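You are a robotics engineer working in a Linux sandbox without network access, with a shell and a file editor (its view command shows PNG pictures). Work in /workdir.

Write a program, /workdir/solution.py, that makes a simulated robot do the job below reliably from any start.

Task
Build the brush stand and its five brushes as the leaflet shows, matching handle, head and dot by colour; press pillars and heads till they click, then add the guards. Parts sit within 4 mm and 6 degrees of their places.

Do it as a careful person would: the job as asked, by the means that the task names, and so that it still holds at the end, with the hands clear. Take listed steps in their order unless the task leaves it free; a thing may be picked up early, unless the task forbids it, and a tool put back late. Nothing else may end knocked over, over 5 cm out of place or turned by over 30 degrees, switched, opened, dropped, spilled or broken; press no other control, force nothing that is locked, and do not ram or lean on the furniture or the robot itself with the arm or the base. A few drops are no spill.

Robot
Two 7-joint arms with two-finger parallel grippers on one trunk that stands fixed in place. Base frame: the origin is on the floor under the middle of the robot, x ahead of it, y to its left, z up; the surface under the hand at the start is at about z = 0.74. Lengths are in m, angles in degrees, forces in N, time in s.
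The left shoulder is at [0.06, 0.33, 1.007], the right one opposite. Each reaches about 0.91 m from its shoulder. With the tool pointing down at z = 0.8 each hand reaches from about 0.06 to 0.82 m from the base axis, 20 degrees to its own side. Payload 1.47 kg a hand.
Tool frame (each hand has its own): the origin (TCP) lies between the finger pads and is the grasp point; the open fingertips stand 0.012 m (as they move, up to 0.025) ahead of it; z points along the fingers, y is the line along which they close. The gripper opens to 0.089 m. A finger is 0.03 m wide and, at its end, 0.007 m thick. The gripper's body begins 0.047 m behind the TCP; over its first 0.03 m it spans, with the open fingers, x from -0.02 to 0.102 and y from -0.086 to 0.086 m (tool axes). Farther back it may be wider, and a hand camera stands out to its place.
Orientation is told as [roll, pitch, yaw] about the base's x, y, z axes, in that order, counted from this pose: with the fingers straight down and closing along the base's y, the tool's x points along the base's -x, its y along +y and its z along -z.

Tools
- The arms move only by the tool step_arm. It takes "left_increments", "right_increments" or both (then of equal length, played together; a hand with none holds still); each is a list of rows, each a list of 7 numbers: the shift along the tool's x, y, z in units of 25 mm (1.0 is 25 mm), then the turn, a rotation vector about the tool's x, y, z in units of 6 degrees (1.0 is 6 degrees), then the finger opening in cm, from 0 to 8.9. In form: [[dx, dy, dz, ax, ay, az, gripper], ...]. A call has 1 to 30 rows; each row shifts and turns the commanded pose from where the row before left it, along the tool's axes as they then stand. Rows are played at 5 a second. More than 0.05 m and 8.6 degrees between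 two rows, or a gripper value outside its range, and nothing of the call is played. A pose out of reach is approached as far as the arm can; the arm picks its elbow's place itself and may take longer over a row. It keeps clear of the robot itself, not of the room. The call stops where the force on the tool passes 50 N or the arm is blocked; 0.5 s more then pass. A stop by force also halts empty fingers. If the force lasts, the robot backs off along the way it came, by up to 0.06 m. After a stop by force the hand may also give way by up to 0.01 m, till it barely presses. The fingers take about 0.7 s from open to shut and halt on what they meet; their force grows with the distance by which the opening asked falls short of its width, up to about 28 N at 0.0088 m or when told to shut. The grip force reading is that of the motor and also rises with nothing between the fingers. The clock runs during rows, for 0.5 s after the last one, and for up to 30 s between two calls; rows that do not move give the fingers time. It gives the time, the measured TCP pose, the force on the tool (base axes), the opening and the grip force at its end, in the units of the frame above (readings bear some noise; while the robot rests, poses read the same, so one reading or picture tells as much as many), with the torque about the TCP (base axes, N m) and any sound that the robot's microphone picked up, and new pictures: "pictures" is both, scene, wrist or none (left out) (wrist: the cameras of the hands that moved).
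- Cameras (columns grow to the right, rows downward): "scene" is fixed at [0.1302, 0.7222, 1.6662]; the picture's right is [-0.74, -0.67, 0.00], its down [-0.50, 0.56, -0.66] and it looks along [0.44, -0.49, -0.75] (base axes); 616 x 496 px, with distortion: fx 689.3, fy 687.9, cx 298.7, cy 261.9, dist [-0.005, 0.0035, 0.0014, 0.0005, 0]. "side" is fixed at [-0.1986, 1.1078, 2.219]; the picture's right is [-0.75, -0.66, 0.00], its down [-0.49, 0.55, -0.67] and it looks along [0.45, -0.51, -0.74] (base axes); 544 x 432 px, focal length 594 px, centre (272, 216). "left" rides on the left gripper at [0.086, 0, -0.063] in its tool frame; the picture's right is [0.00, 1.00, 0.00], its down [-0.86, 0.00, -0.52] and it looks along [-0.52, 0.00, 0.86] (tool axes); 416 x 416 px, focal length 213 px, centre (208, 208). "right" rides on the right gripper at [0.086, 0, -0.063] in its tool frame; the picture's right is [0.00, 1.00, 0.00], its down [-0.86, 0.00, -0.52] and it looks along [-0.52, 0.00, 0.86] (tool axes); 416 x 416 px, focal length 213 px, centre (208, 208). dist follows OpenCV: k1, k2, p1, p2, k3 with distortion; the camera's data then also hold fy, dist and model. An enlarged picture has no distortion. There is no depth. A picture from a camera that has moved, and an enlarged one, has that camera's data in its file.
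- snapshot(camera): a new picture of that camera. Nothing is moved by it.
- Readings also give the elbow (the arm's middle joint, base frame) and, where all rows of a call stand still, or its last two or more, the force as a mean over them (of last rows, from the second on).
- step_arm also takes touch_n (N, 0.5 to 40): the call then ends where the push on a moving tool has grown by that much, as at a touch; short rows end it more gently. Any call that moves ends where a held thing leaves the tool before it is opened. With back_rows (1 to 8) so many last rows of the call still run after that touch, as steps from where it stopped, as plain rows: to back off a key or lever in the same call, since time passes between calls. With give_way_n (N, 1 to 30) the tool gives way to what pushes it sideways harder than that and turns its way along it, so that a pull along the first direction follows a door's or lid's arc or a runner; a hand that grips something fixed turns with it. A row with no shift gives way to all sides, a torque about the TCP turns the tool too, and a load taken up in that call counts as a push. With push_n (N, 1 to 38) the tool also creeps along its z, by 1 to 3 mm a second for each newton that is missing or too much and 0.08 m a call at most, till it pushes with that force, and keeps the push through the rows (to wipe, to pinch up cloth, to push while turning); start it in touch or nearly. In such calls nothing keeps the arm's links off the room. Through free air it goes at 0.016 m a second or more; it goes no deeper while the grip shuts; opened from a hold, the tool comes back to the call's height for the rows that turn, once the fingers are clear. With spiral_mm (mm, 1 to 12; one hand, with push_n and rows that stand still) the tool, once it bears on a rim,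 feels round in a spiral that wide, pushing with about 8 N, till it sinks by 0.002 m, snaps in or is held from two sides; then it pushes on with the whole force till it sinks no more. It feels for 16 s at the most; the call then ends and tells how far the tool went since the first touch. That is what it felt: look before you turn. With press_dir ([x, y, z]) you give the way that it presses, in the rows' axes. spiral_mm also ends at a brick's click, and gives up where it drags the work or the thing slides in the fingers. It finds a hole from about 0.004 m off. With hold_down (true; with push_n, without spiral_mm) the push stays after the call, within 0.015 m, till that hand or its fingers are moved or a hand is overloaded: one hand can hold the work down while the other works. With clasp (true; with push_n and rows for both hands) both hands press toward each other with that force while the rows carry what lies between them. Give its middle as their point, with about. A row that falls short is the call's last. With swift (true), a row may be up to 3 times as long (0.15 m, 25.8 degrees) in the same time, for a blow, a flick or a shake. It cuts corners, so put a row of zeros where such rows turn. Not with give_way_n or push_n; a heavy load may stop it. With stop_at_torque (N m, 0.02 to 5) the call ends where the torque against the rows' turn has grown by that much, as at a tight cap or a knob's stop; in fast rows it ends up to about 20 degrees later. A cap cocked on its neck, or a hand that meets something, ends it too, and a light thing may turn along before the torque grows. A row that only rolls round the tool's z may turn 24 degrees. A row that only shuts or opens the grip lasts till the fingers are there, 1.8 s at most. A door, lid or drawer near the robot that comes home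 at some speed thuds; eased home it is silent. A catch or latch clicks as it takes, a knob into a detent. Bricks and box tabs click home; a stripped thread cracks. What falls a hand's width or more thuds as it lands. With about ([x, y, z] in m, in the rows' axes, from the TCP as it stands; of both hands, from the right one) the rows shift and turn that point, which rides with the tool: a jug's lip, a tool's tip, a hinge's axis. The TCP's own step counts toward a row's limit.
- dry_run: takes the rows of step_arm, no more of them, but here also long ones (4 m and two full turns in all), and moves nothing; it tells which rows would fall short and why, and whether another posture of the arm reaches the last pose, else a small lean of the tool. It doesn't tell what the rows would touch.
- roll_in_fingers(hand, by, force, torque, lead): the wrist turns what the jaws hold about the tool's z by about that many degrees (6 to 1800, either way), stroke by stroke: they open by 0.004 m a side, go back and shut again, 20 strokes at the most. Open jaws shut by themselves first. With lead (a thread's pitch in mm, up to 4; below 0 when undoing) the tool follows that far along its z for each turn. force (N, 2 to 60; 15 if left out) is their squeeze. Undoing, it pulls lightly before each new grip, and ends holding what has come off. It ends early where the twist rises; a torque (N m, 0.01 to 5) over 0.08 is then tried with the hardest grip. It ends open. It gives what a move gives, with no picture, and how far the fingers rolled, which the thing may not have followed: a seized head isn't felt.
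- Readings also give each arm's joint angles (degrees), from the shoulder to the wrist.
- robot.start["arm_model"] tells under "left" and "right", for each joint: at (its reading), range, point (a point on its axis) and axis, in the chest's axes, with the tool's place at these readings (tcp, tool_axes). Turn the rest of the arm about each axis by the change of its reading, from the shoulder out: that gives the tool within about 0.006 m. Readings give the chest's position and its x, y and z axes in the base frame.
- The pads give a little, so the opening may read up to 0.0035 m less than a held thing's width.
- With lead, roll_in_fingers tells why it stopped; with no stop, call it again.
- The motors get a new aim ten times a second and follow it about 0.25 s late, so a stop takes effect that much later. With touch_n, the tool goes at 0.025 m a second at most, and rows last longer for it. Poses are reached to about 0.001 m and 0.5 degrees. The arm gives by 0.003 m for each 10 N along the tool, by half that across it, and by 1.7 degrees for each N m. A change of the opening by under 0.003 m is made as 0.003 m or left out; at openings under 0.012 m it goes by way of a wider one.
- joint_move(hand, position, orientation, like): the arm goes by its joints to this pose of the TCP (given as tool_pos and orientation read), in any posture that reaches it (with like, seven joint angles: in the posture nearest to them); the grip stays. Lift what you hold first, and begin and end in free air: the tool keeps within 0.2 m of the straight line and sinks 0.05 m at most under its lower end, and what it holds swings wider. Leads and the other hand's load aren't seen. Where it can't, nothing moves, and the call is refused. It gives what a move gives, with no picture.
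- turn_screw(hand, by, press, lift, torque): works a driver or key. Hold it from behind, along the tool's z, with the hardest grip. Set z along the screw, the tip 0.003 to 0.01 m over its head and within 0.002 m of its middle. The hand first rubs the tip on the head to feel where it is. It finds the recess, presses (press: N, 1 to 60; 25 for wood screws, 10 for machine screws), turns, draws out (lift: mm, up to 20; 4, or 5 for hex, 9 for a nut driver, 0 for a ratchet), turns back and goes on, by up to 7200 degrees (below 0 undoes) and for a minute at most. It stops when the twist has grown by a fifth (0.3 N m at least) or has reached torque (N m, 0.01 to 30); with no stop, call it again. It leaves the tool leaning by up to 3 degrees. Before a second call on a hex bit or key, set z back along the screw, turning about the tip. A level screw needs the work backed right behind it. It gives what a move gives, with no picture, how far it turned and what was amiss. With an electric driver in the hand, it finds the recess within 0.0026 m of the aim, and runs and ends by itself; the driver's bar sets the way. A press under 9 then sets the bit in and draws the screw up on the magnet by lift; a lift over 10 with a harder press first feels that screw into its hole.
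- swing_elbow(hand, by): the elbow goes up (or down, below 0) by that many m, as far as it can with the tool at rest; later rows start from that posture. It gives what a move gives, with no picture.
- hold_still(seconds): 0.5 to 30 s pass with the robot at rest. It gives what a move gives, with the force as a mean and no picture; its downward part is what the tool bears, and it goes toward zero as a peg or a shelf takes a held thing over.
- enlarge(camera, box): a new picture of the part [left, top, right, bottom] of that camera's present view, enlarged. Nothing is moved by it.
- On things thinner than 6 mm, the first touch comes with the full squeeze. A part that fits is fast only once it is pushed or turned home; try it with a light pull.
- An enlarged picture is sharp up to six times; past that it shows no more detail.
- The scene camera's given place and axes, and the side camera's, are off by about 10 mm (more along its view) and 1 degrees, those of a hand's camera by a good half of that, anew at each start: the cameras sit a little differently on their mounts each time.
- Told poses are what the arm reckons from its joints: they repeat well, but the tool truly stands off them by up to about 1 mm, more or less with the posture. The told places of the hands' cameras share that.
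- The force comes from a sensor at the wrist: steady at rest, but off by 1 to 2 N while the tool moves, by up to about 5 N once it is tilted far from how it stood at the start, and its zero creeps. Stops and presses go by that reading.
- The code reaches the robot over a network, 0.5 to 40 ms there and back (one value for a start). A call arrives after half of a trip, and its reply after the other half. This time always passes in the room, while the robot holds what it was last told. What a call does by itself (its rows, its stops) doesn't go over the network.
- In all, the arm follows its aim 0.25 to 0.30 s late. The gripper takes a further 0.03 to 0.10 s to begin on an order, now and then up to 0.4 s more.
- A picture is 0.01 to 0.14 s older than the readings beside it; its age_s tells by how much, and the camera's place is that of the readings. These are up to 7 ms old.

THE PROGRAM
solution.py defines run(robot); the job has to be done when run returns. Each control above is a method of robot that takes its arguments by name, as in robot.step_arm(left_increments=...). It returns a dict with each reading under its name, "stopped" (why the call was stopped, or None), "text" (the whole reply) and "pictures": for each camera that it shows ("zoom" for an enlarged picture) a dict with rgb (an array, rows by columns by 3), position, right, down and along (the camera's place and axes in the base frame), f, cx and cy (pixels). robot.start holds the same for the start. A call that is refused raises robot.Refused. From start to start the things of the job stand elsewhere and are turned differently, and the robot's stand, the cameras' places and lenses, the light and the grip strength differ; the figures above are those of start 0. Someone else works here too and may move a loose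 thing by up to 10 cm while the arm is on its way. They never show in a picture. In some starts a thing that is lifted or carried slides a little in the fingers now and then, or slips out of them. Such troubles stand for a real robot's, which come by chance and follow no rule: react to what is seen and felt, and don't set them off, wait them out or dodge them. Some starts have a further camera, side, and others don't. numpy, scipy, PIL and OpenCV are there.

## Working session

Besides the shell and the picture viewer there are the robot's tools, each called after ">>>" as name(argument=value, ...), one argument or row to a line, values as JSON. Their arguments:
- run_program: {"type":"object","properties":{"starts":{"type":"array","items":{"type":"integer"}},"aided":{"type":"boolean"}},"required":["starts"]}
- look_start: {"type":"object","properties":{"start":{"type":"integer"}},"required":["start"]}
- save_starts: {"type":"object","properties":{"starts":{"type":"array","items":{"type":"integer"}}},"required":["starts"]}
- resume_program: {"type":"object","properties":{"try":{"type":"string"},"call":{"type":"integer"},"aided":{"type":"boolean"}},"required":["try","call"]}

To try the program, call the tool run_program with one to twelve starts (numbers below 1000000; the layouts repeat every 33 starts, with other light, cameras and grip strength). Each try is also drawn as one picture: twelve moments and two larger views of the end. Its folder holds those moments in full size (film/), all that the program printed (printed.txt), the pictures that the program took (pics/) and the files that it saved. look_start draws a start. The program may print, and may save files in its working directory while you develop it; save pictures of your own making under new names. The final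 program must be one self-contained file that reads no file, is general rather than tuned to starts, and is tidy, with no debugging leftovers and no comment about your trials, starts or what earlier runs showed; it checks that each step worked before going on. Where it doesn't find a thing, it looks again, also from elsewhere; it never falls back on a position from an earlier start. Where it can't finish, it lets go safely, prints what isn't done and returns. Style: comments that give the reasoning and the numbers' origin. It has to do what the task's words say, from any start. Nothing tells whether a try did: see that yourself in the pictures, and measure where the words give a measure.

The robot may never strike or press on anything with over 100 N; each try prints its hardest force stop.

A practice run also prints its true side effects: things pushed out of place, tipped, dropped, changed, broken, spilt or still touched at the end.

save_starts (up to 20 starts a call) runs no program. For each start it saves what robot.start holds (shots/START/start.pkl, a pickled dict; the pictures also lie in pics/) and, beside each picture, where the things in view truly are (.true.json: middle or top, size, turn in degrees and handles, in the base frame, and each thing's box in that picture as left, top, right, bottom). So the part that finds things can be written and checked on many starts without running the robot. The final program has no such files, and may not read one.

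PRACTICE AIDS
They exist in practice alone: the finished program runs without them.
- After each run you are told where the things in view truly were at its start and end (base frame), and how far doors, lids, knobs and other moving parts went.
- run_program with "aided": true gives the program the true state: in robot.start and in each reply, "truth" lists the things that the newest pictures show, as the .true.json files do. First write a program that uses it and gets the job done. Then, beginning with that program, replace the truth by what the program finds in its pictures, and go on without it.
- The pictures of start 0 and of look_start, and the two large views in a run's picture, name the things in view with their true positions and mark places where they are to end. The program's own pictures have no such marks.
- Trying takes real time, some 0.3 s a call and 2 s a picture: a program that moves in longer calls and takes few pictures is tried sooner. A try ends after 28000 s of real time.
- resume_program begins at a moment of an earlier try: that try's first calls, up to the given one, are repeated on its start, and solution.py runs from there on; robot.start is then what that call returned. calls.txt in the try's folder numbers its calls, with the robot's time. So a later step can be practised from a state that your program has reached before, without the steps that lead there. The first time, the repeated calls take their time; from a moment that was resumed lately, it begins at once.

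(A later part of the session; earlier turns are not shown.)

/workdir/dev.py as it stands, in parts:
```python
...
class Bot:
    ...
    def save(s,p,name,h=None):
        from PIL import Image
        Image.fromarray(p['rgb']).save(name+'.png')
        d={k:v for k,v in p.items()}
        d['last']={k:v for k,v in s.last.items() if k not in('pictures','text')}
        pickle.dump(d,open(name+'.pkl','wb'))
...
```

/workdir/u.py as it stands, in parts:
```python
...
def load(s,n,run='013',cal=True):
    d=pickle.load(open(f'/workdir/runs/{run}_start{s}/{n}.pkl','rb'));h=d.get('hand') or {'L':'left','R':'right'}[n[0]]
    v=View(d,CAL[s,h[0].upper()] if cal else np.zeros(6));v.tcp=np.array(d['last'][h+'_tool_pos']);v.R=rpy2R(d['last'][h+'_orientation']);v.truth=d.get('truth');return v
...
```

>>> run_program(
  starts=[69993,70027,70061,70096,70130,70165,70202,70239,70274,70315,70354,70388],
  aided=false,
)

```text
start 69993: the program ran to its end; ended at 742 s after 541 calls; force stops 0; side effects: none; picture: runs/027_start69993/film.png
truly, at the start (base frame, m): brush stand base middle [0.683, 0.119, 0.752], turned -17.0 degrees; holder plate middle [0.727, 0.418, 0.756], turned -96.0 degrees; pink brush handle middle [0.58, 0.433, 0.788], turned -96.0 degrees; clear brush guard middle [0.669, -0.042, 0.764], turned -87.0 degrees; teal brush handle middle [0.569, 0.33, 0.788], turned -96.0 degrees; clear brush guard middle [0.672, -0.094, 0.764], turned -87.0 degrees; yellow brush handle middle [0.59, 0.536, 0.788], turned -96.0 degrees; clear brush guard middle [0.675, -0.146, 0.764], turned -87.0 degrees; purple brush handle middle [0.574, 0.381, 0.788], turned -96.0 degrees; clear brush guard middle [0.678, -0.198, 0.764], turned -87.0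 degrees; orange brush handle middle [0.585, 0.485, 0.788], turned -96.0 degrees; clear brush guard middle [0.681, -0.25, 0.764], turned -87.0 degrees; stand pillar middle [0.655, 0.465, 0.766], turned -96.0 degrees; stand pillar middle [0.647, 0.386, 0.766], turned -96.0 degrees; pink blending brush head middle [0.588, -0.203, 0.767], turned -87.0 degrees; teal flat top brush head middle [0.579, -0.048, 0.762], turned -87.0 degrees
truly, at the end (base frame, m): brush stand base middle [0.591, 0.108, 0.752], turned -47.0 degrees; holder plate middle [0.591, 0.109, 0.795], turned -47.0 degrees; pink brush handle middle [0.541, 0.162, 0.792], turned -127.0 degrees; clear brush guard middle [0.59, 0.109, 0.857], turned -122.0 degrees; teal brush handle middle [0.566, 0.136, 0.792], turned -116.0 degrees; clear brush guard middle [0.639, 0.054, 0.857], turned -119.0 degrees; yellow brush handle middle [0.591, 0.109, 0.792], turned -140.0 degrees; clear brush guard middle [0.616, 0.081, 0.857], turned -112.0 degrees; purple brush handle middle [0.616, 0.082, 0.792], turned -124.0 degrees; clear brush guard middle [0.565, 0.136, 0.857], turned -106.0 degrees; orange brush handle middle [0.64, 0.054, 0.792], turned -138.0 degrees; clear brush guard middle [0.541, 0.162, 0.858], turned 2.0 degrees; stand pillar middle [0.659, 0.035, 0.779], turned -134.0 degrees; stand pillar middle [0.523, 0.182, 0.779], turned -119.0 degrees; pink blending brush head middle [0.541, 0.162, 0.851], turned -5.0 degrees; teal flat top brush head middle [0.566, 0.136, 0.846], turned -121.0 degrees
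The brush stand is built.

start 70027: the program ran to its end; ended at 725 s after 528 calls; force stops 0; side effects: none; picture: runs/027_start70027/film.png
truly, at the start (base frame, m): brush stand base middle [0.695, 0.099, 0.752], turned 21.0 degrees; holder plate middle [0.723, 0.406, 0.756], turned -91.0 degrees; pink brush handle middle [0.575, 0.409, 0.788], turned -91.0 degrees; clear brush guard middle [0.684, -0.087, 0.764], turned -92.0 degrees; teal brush handle middle [0.573, 0.305, 0.788], turned -91.0 degrees; clear brush guard middle [0.682, -0.139, 0.764], turned -92.0 degrees; yellow brush handle middle [0.577, 0.513, 0.788], turned -91.0 degrees; clear brush guard middle [0.68, -0.191, 0.764], turned -92.0 degrees; purple brush handle middle [0.574, 0.357, 0.788], turned -91.0 degrees; clear brush guard middle [0.678, -0.243, 0.764], turned -92.0 degrees; orange brush handle middle [0.576, 0.461, 0.788], turned -91.0 degrees; clear brush guard middle [0.676, -0.295, 0.764], turned -92.0 degrees; stand pillar middle [0.648, 0.447, 0.766], turned -91.0 degrees; stand pillar middle [0.646, 0.367, 0.766], turned -91.0 degrees; pink blending brush head middle [0.588, -0.24, 0.767], turned -92.0 degrees; teal flat top brush head middle [0.594, -0.084, 0.762], turned -92.0 degrees
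truly, at the end (base frame, m): brush stand base middle [0.584, 0.081, 0.752], turned -59.0 degrees; holder plate middle [0.584, 0.081, 0.795], turned -59.0 degrees; pink brush handle middle [0.545, 0.145, 0.792], turned -121.0 degrees; clear brush guard middle [0.584, 0.081, 0.857], turned -80.0 degrees; teal brush handle middle [0.565, 0.112, 0.792], turned -110.0 degrees; clear brush guard middle [0.564, 0.111, 0.857], turned -28.0 degrees; yellow brush handle middle [0.584, 0.081, 0.792], turned -138.0 degrees; clear brush guard middle [0.545, 0.144, 0.857], turned -21.0 degrees; purple brush handle middle [0.604, 0.05, 0.792], turned -119.0 degrees; clear brush guard middle [0.604, 0.049, 0.857], turned -16.0 degrees; orange brush handle middle [0.623, 0.017, 0.792], turned -135.0 degrees; clear brush guard middle [0.623, 0.016, 0.858], turned -14.0 degrees; stand pillar middle [0.636, -0.004, 0.779], turned -133.0 degrees; stand pillar middle [0.532, 0.166, 0.779], turned -116.0 degrees; pink blending brush head middle [0.545, 0.145, 0.851], turned -19.0 degrees; teal flat top brush head middle [0.565, 0.112, 0.846], turned -29.0 degrees
The brush stand is built.

start 70061: the program ran to its end; ended at 774 s after 566 calls; force stops 0; side effects: none; picture: runs/027_start70061/film.png
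truly, at the start (base frame, m): brush stand base middle [0.537, 0.024, 0.752], turned -107.0 degrees; holder plate middle [0.761, 0.33, 0.756], turned -95.0 degrees; pink brush handle middle [0.614, 0.342, 0.788], turned -95.0 degrees; clear brush guard middle [0.65, -0.19, 0.764], turned -85.0 degrees; teal brush handle middle [0.605, 0.239, 0.788], turned -95.0 degrees; clear brush guard middle [0.655, -0.242, 0.764], turned -85.0 degrees; yellow brush handle middle [0.623, 0.446, 0.788], turned -95.0 degrees; clear brush guard middle [0.659, -0.294, 0.764], turned -85.0 degrees; purple brush handle middle [0.609, 0.291, 0.788], turned -95.0 degrees; clear brush guard middle [0.663, -0.346, 0.764], turned -85.0 degrees; orange brush handle middle [0.618, 0.394, 0.788], turned -95.0 degrees; clear brush guard middle [0.667, -0.397, 0.764], turned -85.0 degrees; stand pillar middle [0.689, 0.376, 0.766], turned -95.0 degrees; stand pillar middle [0.682, 0.296, 0.766], turned -95.0 degrees; pink blending brush head middle [0.573, -0.353, 0.767], turned -85.0 degrees; teal flat top brush head middle [0.561, -0.197, 0.762], turned -85.0 degrees
truly, at the end (base frame, m): brush stand base middle [0.537, 0.024, 0.752], turned -106.0 degrees; holder plate middle [0.537, 0.024, 0.795], turned -107.0 degrees; pink brush handle middle [0.558, 0.094, 0.792], turned -121.0 degrees; clear brush guard middle [0.537, 0.024, 0.857], turned -63.0 degrees; teal brush handle middle [0.547, 0.059, 0.792], turned -114.0 degrees; clear brush guard middle [0.547, 0.059, 0.858], turned -55.0 degrees; yellow brush handle middle [0.537, 0.023, 0.792], turned -139.0 degrees; clear brush guard middle [0.557, 0.093, 0.858], turned -49.0 degrees; purple brush handle middle [0.527, -0.012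, 0.792], turned -129.0 degrees; clear brush guard middle [0.526, -0.011, 0.857], turned -50.0 degrees; orange brush handle middle [0.516, -0.048, 0.792], turned -139.0 degrees; clear brush guard middle [0.516, -0.048, 0.857], turned -39.0 degrees; stand pillar middle [0.508, -0.072, 0.779], turned -142.0 degrees; stand pillar middle [0.565, 0.12, 0.779], turned -115.0 degrees; pink blending brush head middle [0.557, 0.094, 0.851], turned -42.0 degrees; teal flat top brush head middle [0.547, 0.059, 0.846], turned -63.0 degrees
The brush stand is built.

start 70096: the program ran to its end; ended at 770 s after 542 calls; force stops 0; side effects: none; picture: runs/027_start70096/film.png
truly, at the start (base frame, m): brush stand base middle [0.718, -0.021, 0.752], turned -39.0 degrees; holder plate middle [0.83, 0.286, 0.756], turned -92.0 degrees; pink brush handle middle [0.683, 0.292, 0.788], turned -92.0 degrees; clear brush guard middle [0.76, -0.237, 0.764], turned -84.0 degrees; teal brush handle middle [0.678, 0.188, 0.788], turned -92.0 degrees; clear brush guard middle [0.765, -0.289, 0.764], turned -84.0 degrees; yellow brush handle middle [0.687, 0.396, 0.788], turned -92.0 degrees; clear brush guard middle [0.771, -0.341, 0.764], turned -84.0 degrees; purple brush handle middle [0.68, 0.24, 0.788], turned -92.0 degrees; clear brush guard middle [0.777, -0.392, 0.764], turned -84.0 degrees; orange brush handle middle [0.685, 0.344, 0.788], turned -92.0 degrees; clear brush guard middle [0.782, -0.444, 0.764], turned -84.0 degrees; stand pillar middle [0.756, 0.329, 0.766], turned -92.0 degrees; stand pillar middle [0.753, 0.249, 0.766], turned -92.0 degrees; pink blending brush head middle [0.687, -0.402, 0.767], turned -84.0 degrees; teal flat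 top brush head middle [0.67, -0.247, 0.762], turned -84.0 degrees
truly, at the end (base frame, m): brush stand base middle [0.639, 0.002, 0.752], turned -96.0 degrees; holder plate middle [0.639, 0.002, 0.795], turned -96.0 degrees; pink brush handle middle [0.647, 0.076, 0.792], turned -112.0 degrees; clear brush guard middle [0.638, 0.002, 0.858], turned -55.0 degrees; teal brush handle middle [0.642, 0.04, 0.792], turned -106.0 degrees; clear brush guard middle [0.641, 0.039, 0.857], turned -40.0 degrees; yellow brush handle middle [0.639, 0.002, 0.792], turned -129.0 degrees; clear brush guard middle [0.646, 0.076, 0.857], turned -38.0 degrees; purple brush handle middle [0.635, -0.034, 0.792], turned -117.0 degrees; clear brush guard middle [0.635, -0.034, 0.857], turned -28.0 degrees; orange brush handle middle [0.63, -0.071, 0.792], turned -132.0 degrees; clear brush guard middle [0.63, -0.072, 0.857], turned -30.0 degrees; stand pillar middle [0.627, -0.097, 0.779], turned -130.0 degrees; stand pillar middle [0.65, 0.102, 0.779], turned -107.0 degrees; pink blending brush head middle [0.647, 0.076, 0.851], turned -32.0 degrees; teal flat top brush head middle [0.642, 0.039, 0.846], turned -44.0 degrees
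The brush stand is built.

start 70130: the program ran to its end; ended at 727 s after 530 calls; force stops 0; side effects: none; picture: runs/027_start70130/film.png
truly, at the start (base frame, m): brush stand base middle [0.698, 0.028, 0.752], turned 142.0 degrees; holder plate middle [0.767, 0.291, 0.756], turned -92.0 degrees; pink brush handle middle [0.619, 0.295, 0.788], turned -92.0 degrees; clear brush guard middle [0.641, -0.14, 0.764], turned -90.0 degrees; teal brush handle middle [0.616, 0.191, 0.788], turned -92.0 degrees; clear brush guard middle [0.641, -0.192, 0.764], turned -90.0 degrees; yellow brush handle middle [0.622, 0.399, 0.788], turned -92.0 degrees; clear brush guard middle [0.641, -0.244, 0.764], turned -90.0 degrees; purple brush handle middle [0.617, 0.243, 0.788], turned -92.0 degrees; clear brush guard middle [0.641, -0.296, 0.764], turned -90.0 degrees; orange brush handle middle [0.62, 0.347, 0.788], turned -92.0 degrees; clear brush guard middle [0.641, -0.348, 0.764], turned -90.0 degrees; stand pillar middle [0.692, 0.333, 0.766], turned -92.0 degrees; stand pillar middle [0.69, 0.253, 0.766], turned -92.0 degrees; pink blending brush head middle [0.551, -0.296, 0.767], turned -90.0 degrees; teal flat top brush head middle [0.551, -0.14, 0.762], turned -90.0 degrees
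truly, at the end (base frame, m): brush stand base middle [0.526, 0.027, 0.752], turned 82.0 degrees; holder plate middle [0.526, 0.027, 0.795], turned -98.0 degrees; pink brush handle middle [0.515, -0.047, 0.792], turned -127.0 degrees; clear brush guard middle [0.526, 0.026, 0.857], turned -115.0 degrees; teal brush handle middle [0.521, -0.009, 0.792], turned -113.0 degrees; clear brush guard middle [0.531, 0.064, 0.857], turned -59.0 degrees; yellow brush handle middle [0.526, 0.027, 0.792], turned -132.0 degrees; clear brush guard middle [0.536, 0.1, 0.857], turned -57.0 degrees; purple brush handle middle [0.532, 0.063, 0.792], turned -112.0 degrees; clear brush guard middle [0.52, -0.009, 0.857], turned -49.0 degrees; orange brush handle middle [0.537, 0.1, 0.792], turned -120.0 degrees; clear brush guard middle [0.516, -0.047, 0.857], turned -46.0 degrees; stand pillar middle [0.541, 0.126, 0.779], turned -115.0 degrees; stand pillar middle [0.512, -0.072, 0.779], turned -125.0 degrees; pink blending brush head middle [0.515, -0.047, 0.851], turned -53.0 degrees; teal flat top brush head middle [0.521, -0.009, 0.846], turned -65.0 degrees
The brush stand is built.

start 70165: the program ran to its end; ended at 783 s after 553 calls; force stops 1, the hardest at 50 N; side effects: none; picture: runs/027_start70165/film.png
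truly, at the start (base frame, m): brush stand base middle [0.602, 0.055, 0.752], turned 158.0 degrees; holder plate middle [0.733, 0.318, 0.756], turned -102.0 degrees; pink brush handle middle [0.588, 0.347, 0.788], turned -102.0 degrees; clear brush guard middle [0.684, -0.157, 0.764], turned -97.0 degrees; teal brush handle middle [0.568, 0.245, 0.788], turned -102.0 degrees; clear brush guard middle [0.678, -0.209, 0.764], turned -97.0 degrees; yellow brush handle middle [0.609, 0.449, 0.788], turned -102.0 degrees; clear brush guard middle [0.671, -0.26, 0.764], turned -97.0 degrees; purple brush handle middle [0.578, 0.296, 0.788], turned -102.0 degrees; clear brush guard middle [0.665, -0.312, 0.764], turned -97.0 degrees; orange brush handle middle [0.599, 0.398, 0.788], turned -102.0 degrees; clear brush guard middle [0.659, -0.363, 0.764], turned -97.0 degrees; stand pillar middle [0.667, 0.372, 0.766], turned -102.0 degrees; stand pillar middle [0.651, 0.294, 0.766], turned -102.0 degrees; pink blending brush head middle [0.576, -0.301, 0.767], turned -97.0 degrees; teal flat top brush head middle [0.594, -0.146, 0.762], turned -97.0 degrees
truly, at the end (base frame, m): brush stand base middle [0.552, 0.025, 0.752], turned 109.0 degrees; holder plate middle [0.552, 0.025, 0.795], turned -71.0 degrees; pink brush handle middle [0.575, -0.045, 0.792], turned -140.0 degrees; clear brush guard middle [0.552, 0.024, 0.857], turned -92.0 degrees; teal brush handle middle [0.564, -0.01, 0.792], turned -126.0 degrees; clear brush guard middle [0.529, 0.095, 0.857], turned -36.0 degrees; yellow brush handle middle [0.552, 0.025, 0.792], turned -147.0 degrees; clear brush guard middle [0.541, 0.06, 0.857], turned -34.0 degrees; purple brush handle middle [0.541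, 0.06, 0.792], turned -127.0 degrees; clear brush guard middle [0.564, -0.01, 0.857], turned -26.0 degrees; orange brush handle middle [0.528, 0.095, 0.792], turned -135.0 degrees; clear brush guard middle [0.575, -0.044, 0.858], turned 31.0 degrees; stand pillar middle [0.52, 0.119, 0.779], turned -129.0 degrees; stand pillar middle [0.584, -0.07, 0.779], turned -136.0 degrees; pink blending brush head middle [0.576, -0.045, 0.851], turned -33.0 degrees; teal flat top brush head middle [0.564, -0.01, 0.846], turned -43.0 degrees
The brush stand is built.

start 70202: the program ran to its end; ended at 753 s after 532 calls; force stops 0; side effects: none; picture: runs/027_start70202/film.png
truly, at the start (base frame, m): brush stand base middle [0.739, -0.004, 0.752], turned 147.0 degrees; holder plate middle [0.782, 0.264, 0.756], turned -102.0 degrees; pink brush handle middle [0.638, 0.295, 0.788], turned -102.0 degrees; clear brush guard middle [0.71, -0.172, 0.764], turned -93.0 degrees; teal brush handle middle [0.616, 0.194, 0.788], turned -102.0 degrees; clear brush guard middle [0.707, -0.224, 0.764], turned -93.0 degrees; yellow brush handle middle [0.659, 0.397, 0.788], turned -102.0 degrees; clear brush guard middle [0.704, -0.276, 0.764], turned -93.0 degrees; purple brush handle middle [0.627, 0.244, 0.788], turned -102.0 degrees; clear brush guard middle [0.702, -0.328, 0.764], turned -93.0 degrees; orange brush handle middle [0.648, 0.346, 0.788], turned -102.0 degrees; clear brush guard middle [0.699, -0.38, 0.764], turned -93.0 degrees; stand pillar middle [0.716, 0.319, 0.766], turned -102.0 degrees; stand pillar middle [0.7, 0.241, 0.766], turned -102.0 degrees; pink blending brush head middle [0.612, -0.324, 0.767], turned -93.0 degrees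; teal flat top brush head middle [0.62, -0.168, 0.762], turned -93.0 degrees
truly, at the end (base frame, m): brush stand base middle [0.569, 0.006, 0.752], turned 88.0 degrees; holder plate middle [0.57, 0.006, 0.795], turned -92.0 degrees; pink brush handle middle [0.567, -0.068, 0.792], turned -138.0 degrees; clear brush guard middle [0.569, 0.007, 0.857], turned -108.0 degrees; teal brush handle middle [0.568, -0.031, 0.792], turned -122.0 degrees; clear brush guard middle [0.57, 0.043, 0.857], turned -52.0 degrees; yellow brush handle middle [0.569, 0.007, 0.792], turned -140.0 degrees; clear brush guard middle [0.572, 0.081, 0.857], turned -49.0 degrees; purple brush handle middle [0.571, 0.044, 0.792], turned -123.0 degrees; clear brush guard middle [0.567, -0.032, 0.857], turned -43.0 degrees; orange brush handle middle [0.572, 0.081, 0.792], turned -132.0 degrees; clear brush guard middle [0.566, -0.069, 0.858], turned -36.0 degrees; stand pillar middle [0.573, 0.106, 0.779], turned -125.0 degrees; stand pillar middle [0.566, -0.094, 0.779], turned -135.0 degrees; pink blending brush head middle [0.567, -0.068, 0.851], turned -42.0 degrees; teal flat top brush head middle [0.568, -0.031, 0.846], turned -57.0 degrees
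The brush stand is built.

start 70239: the program ran to its end; ended at 793 s after 549 calls; force stops 0; side effects: none; picture: runs/027_start70239/film.png
truly, at the start (base frame, m): brush stand base middle [0.762, 0.061, 0.752], turned 162.0 degrees; holder plate middle [0.845, 0.337, 0.756], turned -100.0 degrees; pink brush handle middle [0.699, 0.363, 0.788], turned -100.0 degrees; clear brush guard middle [0.739, -0.109, 0.764], turned -80.0 degrees; teal brush handle middle [0.681, 0.26, 0.788], turned -100.0 degrees; clear brush guard middle [0.748, -0.161, 0.764], turned -80.0 degrees; yellow brush handle middle [0.717, 0.465, 0.788], turned -100.0 degrees; clear brush guard middle [0.757, -0.212, 0.764], turned -80.0 degrees; purple brush handle middle [0.69, 0.312, 0.788], turned -100.0 degrees; clear brush guard middle [0.767, -0.263, 0.764], turned -80.0 degrees; orange brush handle middle [0.708, 0.414, 0.788], turned -100.0 degrees; clear brush guard middle [0.776, -0.314, 0.764], turned -80.0 degrees; stand pillar middle [0.777, 0.39, 0.766], turned -100.0 degrees; stand pillar middle [0.763, 0.311, 0.766], turned -100.0 degrees; pink blending brush head middle [0.678, -0.279, 0.767], turned -80.0 degrees; teal flat top brush head middle [0.65, -0.125, 0.762], turned -80.0 degrees
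truly, at the end (base frame, m): brush stand base middle [0.641, 0.04, 0.752], turned 102.0 degrees; holder plate middle [0.641, 0.04, 0.795], turned -78.0 degrees; pink brush handle middle [0.658, -0.032, 0.792], turned -133.0 degrees; clear brush guard middle [0.64, 0.039, 0.858], turned -80.0 degrees; teal brush handle middle [0.65, 0.004, 0.792], turned -124.0 degrees; clear brush guard middle [0.633, 0.076, 0.857], turned -28.0 degrees; yellow brush handle middle [0.641, 0.04, 0.792], turned -153.0 degrees; clear brush guard middle [0.626, 0.112, 0.857], turned -26.0 degrees; purple brush handle middle [0.634, 0.077, 0.792], turned -123.0 degrees; clear brush guard middle [0.65, 0.003, 0.857], turned -18.0 degrees; orange brush handle middle [0.626, 0.113, 0.792], turned -127.0 degrees; clear brush guard middle [0.657, -0.033, 0.858], turned -15.0 degrees; stand pillar middle [0.62, 0.138, 0.779], turned -123.0 degrees; stand pillar middle [0.663, -0.058, 0.779], turned -131.0 degrees; pink blending brush head middle [0.657, -0.032, 0.851], turned -16.0 degrees; teal flat top brush head middle [0.65, 0.004, 0.846], turned -37.0 degrees
The brush stand is built.

start 70274: the program ran to its end; ended at 752 s after 540 calls; force stops 0; side effects: none; picture: runs/027_start70274/film.png
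truly, at the start (base frame, m): brush stand base middle [0.643, -0.04, 0.752], turned -139.0 degrees; holder plate middle [0.775, 0.248, 0.756], turned -104.0 degrees; pink brush handle middle [0.632, 0.285, 0.788], turned -104.0 degrees; clear brush guard middle [0.746, -0.219, 0.764], turned -98.0 degrees; teal brush handle middle [0.606, 0.185, 0.788], turned -104.0 degrees; clear brush guard middle [0.738, -0.271, 0.764], turned -98.0 degrees; yellow brush handle middle [0.658, 0.386, 0.788], turned -104.0 degrees; clear brush guard middle [0.731, -0.322, 0.764], turned -98.0 degrees; purple brush handle middle [0.619, 0.235, 0.788], turned -104.0 degrees; clear brush guard middle [0.724, -0.374, 0.764], turned -98.0 degrees; orange brush handle middle [0.645, 0.336, 0.788], turned -104.0 degrees; clear brush guard middle [0.717, -0.425, 0.764], turned -98.0 degrees; stand pillar middle [0.711, 0.306, 0.766], turned -104.0 degrees; stand pillar middle [0.691, 0.229, 0.766], turned -104.0 degrees; pink blending brush head middle [0.635, -0.361, 0.767], turned -98.0 degrees; teal flat top brush head middle [0.656, -0.207, 0.762], turned -98.0 degrees
truly, at the end (base frame, m): brush stand base middle [0.568, -0.001, 0.752], turned -101.0 degrees; holder plate middle [0.569, -0.001, 0.795], turned -101.0 degrees; pink brush handle middle [0.583, 0.072, 0.792], turned -126.0 degrees; clear brush guard middle [0.569, -0.001, 0.857], turned -114.0 degrees; teal brush handle middle [0.576, 0.035, 0.792], turned -117.0 degrees; clear brush guard middle [0.582, 0.071, 0.858], turned -61.0 degrees; yellow brush handle middle [0.569, -0.001, 0.792], turned -150.0 degrees; clear brush guard middle [0.576, 0.035, 0.858], turned -59.0 degrees; purple brush handle middle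 [0.562, -0.037, 0.792], turned -131.0 degrees; clear brush guard middle [0.562, -0.037, 0.857], turned -54.0 degrees; orange brush handle middle [0.555, -0.074, 0.792], turned -142.0 degrees; clear brush guard middle [0.555, -0.074, 0.858], turned -47.0 degrees; stand pillar middle [0.588, 0.097, 0.779], turned -125.0 degrees; stand pillar middle [0.549, -0.099, 0.779], turned -141.0 degrees; pink blending brush head middle [0.582, 0.071, 0.851], turned -61.0 degrees; teal flat top brush head middle [0.576, 0.035, 0.846], turned -66.0 degrees
The brush stand is built.

start 70315: the program ran to its end; ended at 742 s after 531 calls; force stops 0; side effects: none; picture: runs/027_start70315/film.png
truly, at the start (base frame, m): brush stand base middle [0.68, 0.097, 0.752], turned 174.0 degrees; holder plate middle [0.772, 0.43, 0.756], turned -76.0 degrees; pink brush handle middle [0.629, 0.393, 0.788], turned -76.0 degrees; clear brush guard middle [0.728, -0.072, 0.764], turned -98.0 degrees; teal brush handle middle [0.654, 0.293, 0.788], turned -76.0 degrees; clear brush guard middle [0.721, -0.123, 0.764], turned -98.0 degrees; yellow brush handle middle [0.603, 0.494, 0.788], turned -76.0 degrees; clear brush guard middle [0.714, -0.175, 0.764], turned -98.0 degrees; purple brush handle middle [0.642, 0.343, 0.788], turned -76.0 degrees; clear brush guard middle [0.706, -0.226, 0.764], turned -98.0 degrees; orange brush handle middle [0.616, 0.444, 0.788], turned -76.0 degrees; clear brush guard middle [0.699, -0.278, 0.764], turned -98.0 degrees; stand pillar middle [0.688, 0.45, 0.766], turned -76.0 degrees; stand pillar middle [0.708, 0.373, 0.766], turned -76.0 degrees; pink blending brush head middle [0.617, -0.214, 0.767], turned -98.0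 degrees; teal flat top brush head middle [0.639, -0.059, 0.762], turned -98.0 degrees
truly, at the end (base frame, m): brush stand base middle [0.61, 0.097, 0.752], turned 125.0 degrees; holder plate middle [0.61, 0.097, 0.795], turned -55.0 degrees; pink brush handle middle [0.652, 0.036, 0.792], turned -105.0 degrees; clear brush guard middle [0.61, 0.097, 0.857], turned -57.0 degrees; teal brush handle middle [0.631, 0.067, 0.792], turned -99.0 degrees; clear brush guard middle [0.59, 0.126, 0.858], turned -30.0 degrees; yellow brush handle middle [0.61, 0.097, 0.792], turned -117.0 degrees; clear brush guard middle [0.568, 0.156, 0.857], turned -23.0 degrees; purple brush handle middle [0.589, 0.127, 0.792], turned -99.0 degrees; clear brush guard middle [0.652, 0.037, 0.857], turned -125.0 degrees; orange brush handle middle [0.568, 0.157, 0.792], turned -105.0 degrees; clear brush guard middle [0.63, 0.067, 0.858], turned -19.0 degrees; stand pillar middle [0.553, 0.179, 0.779], turned -103.0 degrees; stand pillar middle [0.666, 0.014, 0.779], turned -107.0 degrees; pink blending brush head middle [0.652, 0.036, 0.851], turned -125.0 degrees; teal flat top brush head middle [0.631, 0.067, 0.846], turned -39.0 degrees
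The brush stand is built.

start 70354: the program ran to its end; ended at 755 s after 554 calls; force stops 0; side effects: none; picture: runs/027_start70354/film.png
truly, at the start (base frame, m): brush stand base middle [0.709, 0.104, 0.752], turned 143.0 degrees; holder plate middle [0.816, 0.412, 0.756], turned -86.0 degrees; pink brush handle middle [0.668, 0.401, 0.788], turned -86.0 degrees; clear brush guard middle [0.761, -0.066, 0.764], turned -90.0 degrees; teal brush handle middle [0.676, 0.297, 0.788], turned -86.0 degrees; clear brush guard middle [0.762, -0.118, 0.764], turned -90.0 degrees; yellow brush handle middle [0.661, 0.504, 0.788], turned -86.0 degrees; clear brush guard middle [0.762, -0.17, 0.764], turned -90.0 degrees; purple brush handle middle [0.672, 0.349, 0.788], turned -86.0 degrees; clear brush guard middle [0.763, -0.222, 0.764], turned -90.0 degrees; orange brush handle middle [0.665, 0.452, 0.788], turned -86.0 degrees; clear brush guard middle [0.763, -0.274, 0.764], turned -90.0 degrees; stand pillar middle [0.737, 0.446, 0.766], turned -86.0 degrees; stand pillar middle [0.743, 0.366, 0.766], turned -86.0 degrees; pink blending brush head middle [0.673, -0.223, 0.767], turned -90.0 degrees; teal flat top brush head middle [0.671, -0.067, 0.762], turned -90.0 degrees
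truly, at the end (base frame, m): brush stand base middle [0.679, 0.093, 0.752], turned 123.0 degrees; holder plate middle [0.679, 0.093, 0.795], turned -56.0 degrees; pink brush handle middle [0.72, 0.031, 0.792], turned -118.0 degrees; clear brush guard middle [0.658, 0.123, 0.858], turned -69.0 degrees; teal brush handle middle [0.7, 0.062, 0.792], turned -103.0 degrees; clear brush guard middle [0.72, 0.032, 0.857], turned -127.0 degrees; yellow brush handle middle [0.679, 0.093, 0.792], turned -124.0 degrees; clear brush guard middle [0.638, 0.154, 0.857], turned -17.0 degrees; purple brush handle middle [0.658, 0.124, 0.792], turned -105.0 degrees; clear brush guard middle [0.7, 0.062, 0.858], turned -117.0 degrees; orange brush handle middle [0.638, 0.155, 0.792], turned -114.0 degrees; clear brush guard middle [0.679, 0.093, 0.857], turned -10.0 degrees; stand pillar middle [0.624, 0.176, 0.779], turned -112.0 degrees; stand pillar middle [0.734, 0.009, 0.779], turned -106.0 degrees; pink blending brush head middle [0.72, 0.031, 0.851], turned -122.0 degrees; teal flat top brush head middle [0.7, 0.062, 0.846], turned -128.0 degrees
The brush stand is built.

start 70388: the program ran to its end; ended at 735 s after 522 calls; force stops 0; side effects: none; picture: runs/027_start70388/film.png
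truly, at the start (base frame, m): brush stand base middle [0.658, -0.072, 0.752], turned 53.0 degrees; holder plate middle [0.81, 0.25, 0.756], turned -91.0 degrees; pink brush handle middle [0.662, 0.252, 0.788], turned -91.0 degrees; clear brush guard middle [0.778, -0.286, 0.764], turned -99.0 degrees; teal brush handle middle [0.66, 0.148, 0.788], turned -91.0 degrees; clear brush guard middle [0.77, -0.337, 0.764], turned -99.0 degrees; yellow brush handle middle [0.663, 0.356, 0.788], turned -91.0 degrees; clear brush guard middle [0.762, -0.389, 0.764], turned -99.0 degrees; purple brush handle middle [0.661, 0.2, 0.788], turned -91.0 degrees; clear brush guard middle [0.754, -0.44, 0.764], turned -99.0 degrees; orange brush handle middle [0.662, 0.304, 0.788], turned -91.0 degrees; clear brush guard middle [0.745, -0.491, 0.764], turned -99.0 degrees; stand pillar middle [0.734, 0.291, 0.766], turned -91.0 degrees; stand pillar middle [0.733, 0.211, 0.766], turned -91.0 degrees; pink blending brush head middle [0.665, -0.426, 0.767], turned -99.0 degrees; teal flat top brush head middle [0.689, -0.272, 0.762], turned -99.0 degrees
truly, at the end (base frame, m): brush stand base middle [0.628, -0.02, 0.752], turned 73.0 degrees; holder plate middle [0.628, -0.02, 0.795], turned -107.0 degrees; pink brush handle middle [0.606, -0.091, 0.792], turned -120.0 degrees; clear brush guard middle [0.628, -0.019, 0.857], turned -70.0 degrees; teal brush handle middle [0.617, -0.055, 0.792], turned -109.0 degrees; clear brush guard middle [0.639, 0.016, 0.858], turned -67.0 degrees; yellow brush handle middle [0.628, -0.02, 0.792], turned -124.0 degrees; clear brush guard middle [0.65, 0.052, 0.857], turned -57.0 degrees; purple brush handle middle [0.638, 0.016, 0.792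], turned -110.0 degrees; clear brush guard middle [0.618, -0.055, 0.857], turned -54.0 degrees; orange brush handle middle [0.65, 0.051, 0.792], turned -114.0 degrees; clear brush guard middle [0.606, -0.09, 0.857], turned -52.0 degrees; stand pillar middle [0.657, 0.076, 0.779], turned -104.0 degrees; stand pillar middle [0.598, -0.116, 0.779], turned -120.0 degrees; pink blending brush head middle [0.606, -0.091, 0.851], turned -56.0 degrees; teal flat top brush head middle [0.617, -0.055, 0.846], turned -69.0 degrees
The brush stand is built.
```

```bash
cd /workdir && cmp solution.py prog.py && wc -l solution.py && cat endcheck.py && ls runs | grep '^027' && ls runs/$(ls runs | grep '^027' | head -1)
```

```text
1162 solution.py
"""montage of the close pictures taken of each guard in place, one row per try"""
import sys,glob,json,re
import numpy as np
from PIL import Image,ImageDraw
run=sys.argv[1];dirs=sorted(glob.glob(f'runs/{run}_start*'),key=lambda d:int(d.split('start')[1]))
S=150;W=Image.new('RGB',(S*10,S*((len(dirs)+1)//2)))
for r,d in enumerate(dirs):
    fs=sorted(glob.glob(d+'/pics/*_zoom.json'),key=lambda f:int(f.split('/')[-1].split('_')[0]))
    js=[(f,json.load(open(f))) for f in fs[-22:]]
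    print(d,[(f.split('/')[-1][:3],round(j['position'][2],3)) for f,j in js][-9:]) if r==0 else 0
    z=js[-1][1]['position'][2]
    pick=[f for f,j in js if abs(j['position'][2]-z)<0.004][-5:]
    for c,f in enumerate(pick):
        a=np.float32(Image.open(f[:-4]+'png').convert('RGB'));a=np.clip(a*min(2.5,240/np.percentile(a,99)),0,255)
        W.paste(Image.fromarray(np.uint8(a)).resize((S,S)),(S*(c+5*(r%2)),S*(r//2)))
    ImageDraw.Draw(W).text((S*5*(r%2)+3,S*(r//2)+3),d.split('start')[1],fill=(0,255,0))
W.save('tmp/a.png')
027_start69993
027_start70027
027_start70061
027_start70096
027_start70130
027_start70165
027_start70202
027_start70239
027_start70274
027_start70315
027_start70354
027_start70388
calls.txt
film
film.png
pics
printed.txt
solution.py
```

```bash
cd /workdir && sed -i 's/<0.004\]/<0.012]/' endcheck.py && python endcheck.py 027 && cmp solution.py runs/027_start69993/solution.py && echo same; for d in runs/027_*; do echo $d: $(tail -n 2 $d/printed.txt | tr '\n' ' '); done
```

```text
runs/027_start69993 [('543', 0.989), ('547', 0.893), ('554', 1.014), ('556', 1.014), ('564', 0.99), ('567', 0.898), ('577', 1.018), ('579', 1.018), ('587', 0.993)]
same
runs/027_start69993: The brush stand is built.
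runs/027_start70027: The brush stand is built.
runs/027_start70061: The brush stand is built.
runs/027_start70096: The brush stand is built.
runs/027_start70130: The brush stand is built.
runs/027_start70165: The brush stand is built.
runs/027_start70202: The brush stand is built.
runs/027_start70239: The brush stand is built.
runs/027_start70274: The brush stand is built.
runs/027_start70315: The brush stand is built.
runs/027_start70354: The brush stand is built.
runs/027_start70388: The brush stand is built.
```

View /workdir/tmp/a.png

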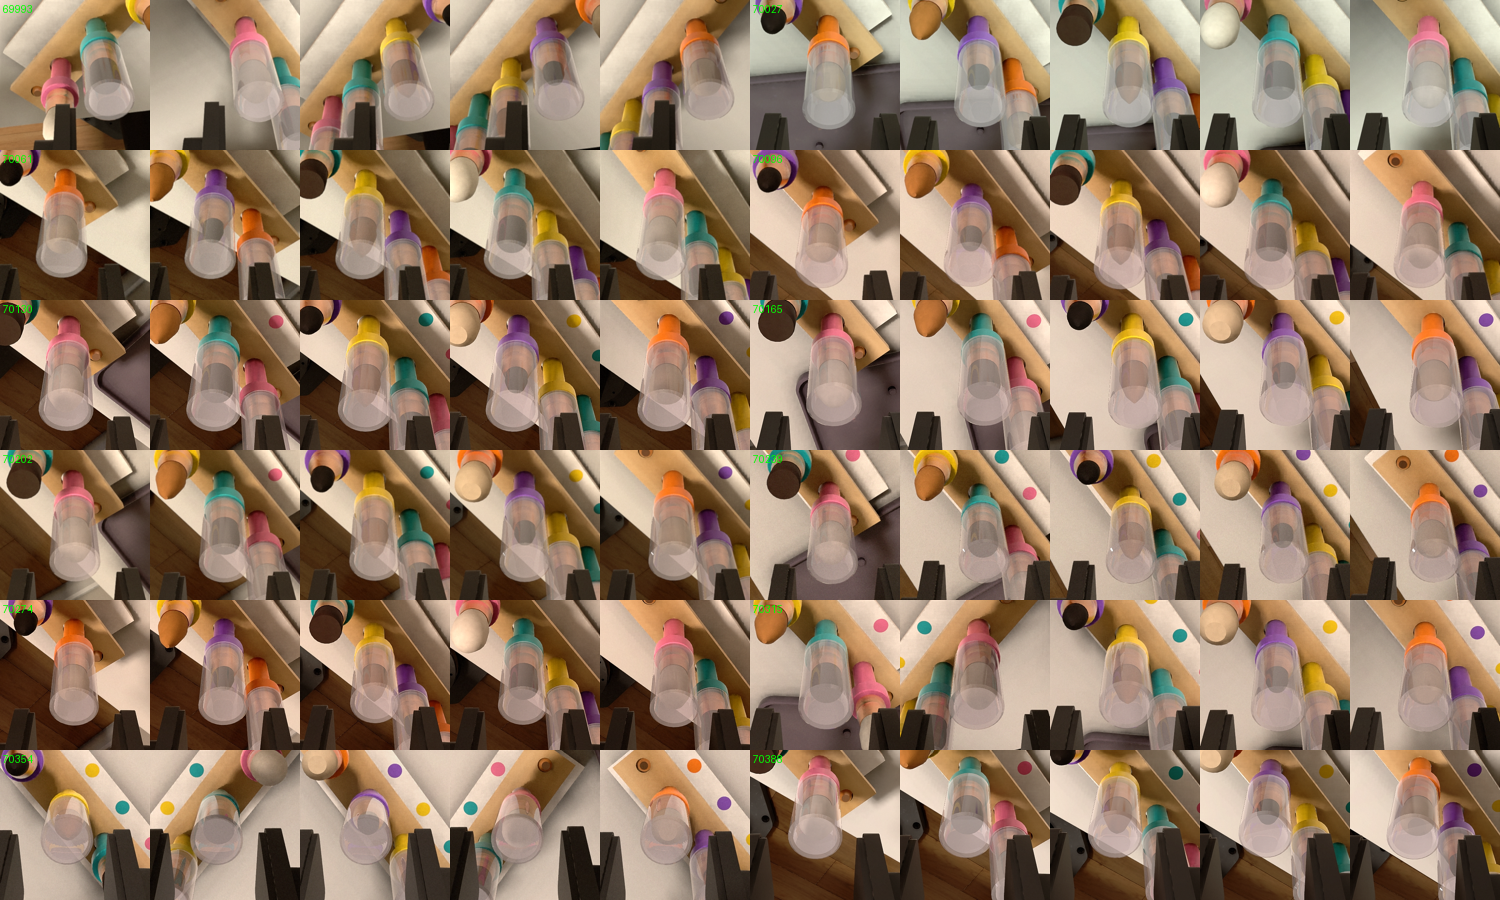

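View /workdir/runs/027_start70165/film.png

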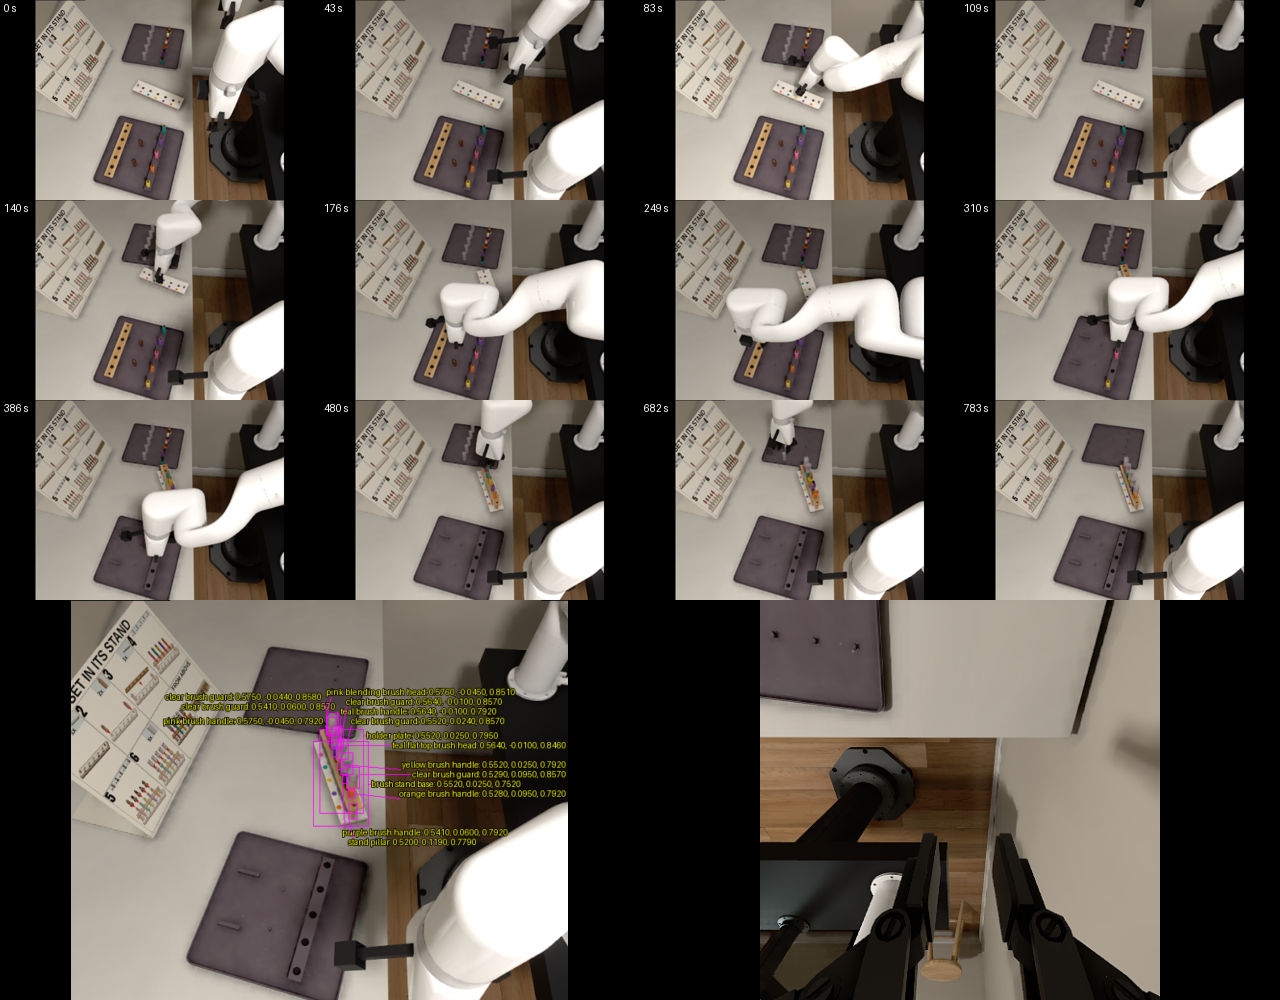

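```bash
cd /workdir && python - <<'E'
import glob,json,numpy as np
from PIL import Image,ImageDraw
d='runs/027_start70315'
fs=sorted(glob.glob(d+'/pics/*_zoom.json'),key=lambda f:int(f.split('/')[-1].split('_')[0]))
js=[(f,json.load(open(f))) for f in fs[-22:]]
z=js[-1][1]['position'][2]
pick=[f for f,j in js if abs(j['position'][2]-z)<0.012][-5:]
print([(f.split('/')[-1][:3],np.round(j['position'],3).tolist()) for f,j in js])
W=Image.new('RGB',(1500,500))
for c,f in enumerate(pick[:3]):
    a=np.float32(Image.open(f[:-4]+'png').convert('RGB'));a=np.clip(a*min(2.5,240/np.percentile(a,99)),0,255)
    W.paste(Image.fromarray(np.uint8(a)).resize((500,500),Image.LANCZOS),(500*c,0))
W.save('tmp/b.png')
E
cat runs/027_start70315/printed.txt; ls runs/027_start70315/film
```

```text
[('454', [0.568, 0.239, 0.968]), ('469', [0.568, 0.238, 0.99]), ('472', [0.78, -0.269, 0.896]), ('481', [0.637, 0.146, 1.018]), ('483', [0.637, 0.146, 1.018]), ('491', [0.637, 0.149, 0.993]), ('495', [0.786, -0.213, 0.896]), ('502', [0.726, 0.012, 1.017]), ('504', [0.726, 0.012, 1.017]), ('510', [0.727, 0.012, 0.992]), ('514', [0.78, -0.019, 0.903]), ('523', [0.611, 0.17, 1.023]), ('525', [0.611, 0.17, 1.023]), ('531', [0.612, 0.171, 0.999]), ('535', [0.797, -0.098, 0.896]), ('543', [0.592, 0.207, 1.016]), ('545', [0.592, 0.207, 1.016]), ('554', [0.595, 0.208, 0.992]), ('558', [0.791, -0.155, 0.903]), ('567', [0.567, 0.234, 1.019]), ('569', [0.567, 0.234, 1.019]), ('577', [0.568, 0.235, 0.994])]
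The brush stand is built.
00_0s.png
01_42s.png
02_68s.png
03_109s.png
04_138s.png
05_175s.png
06_226s.png
07_283s.png
08_353s.png
09_492s.png
10_606s.png
11_742s.png
```

View /workdir/tmp/b.png

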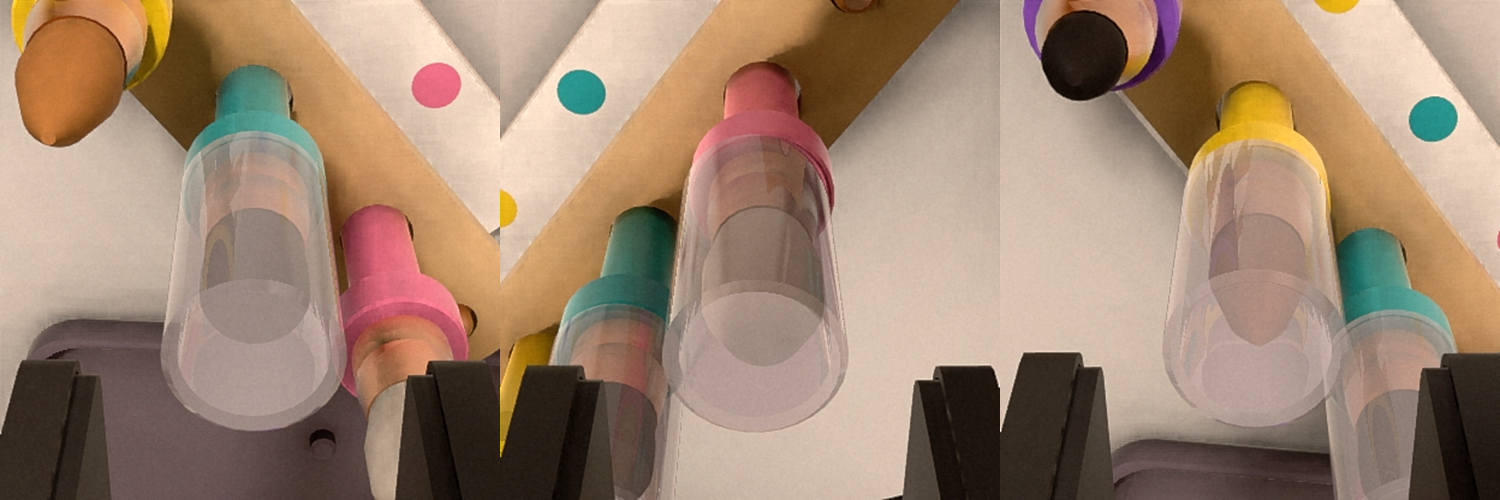

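View /workdir/runs/027_start70315/film.png

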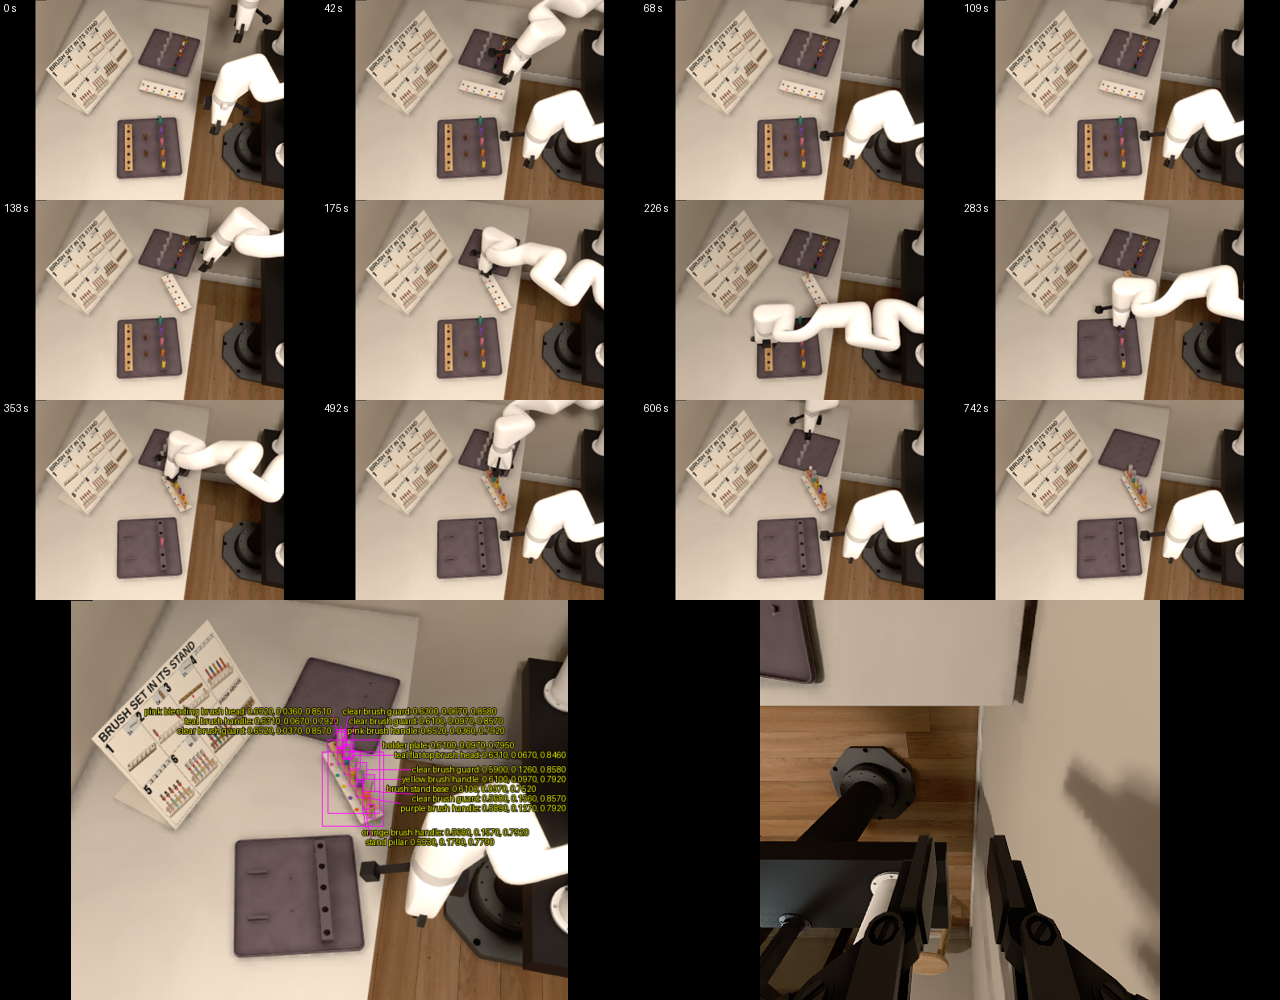

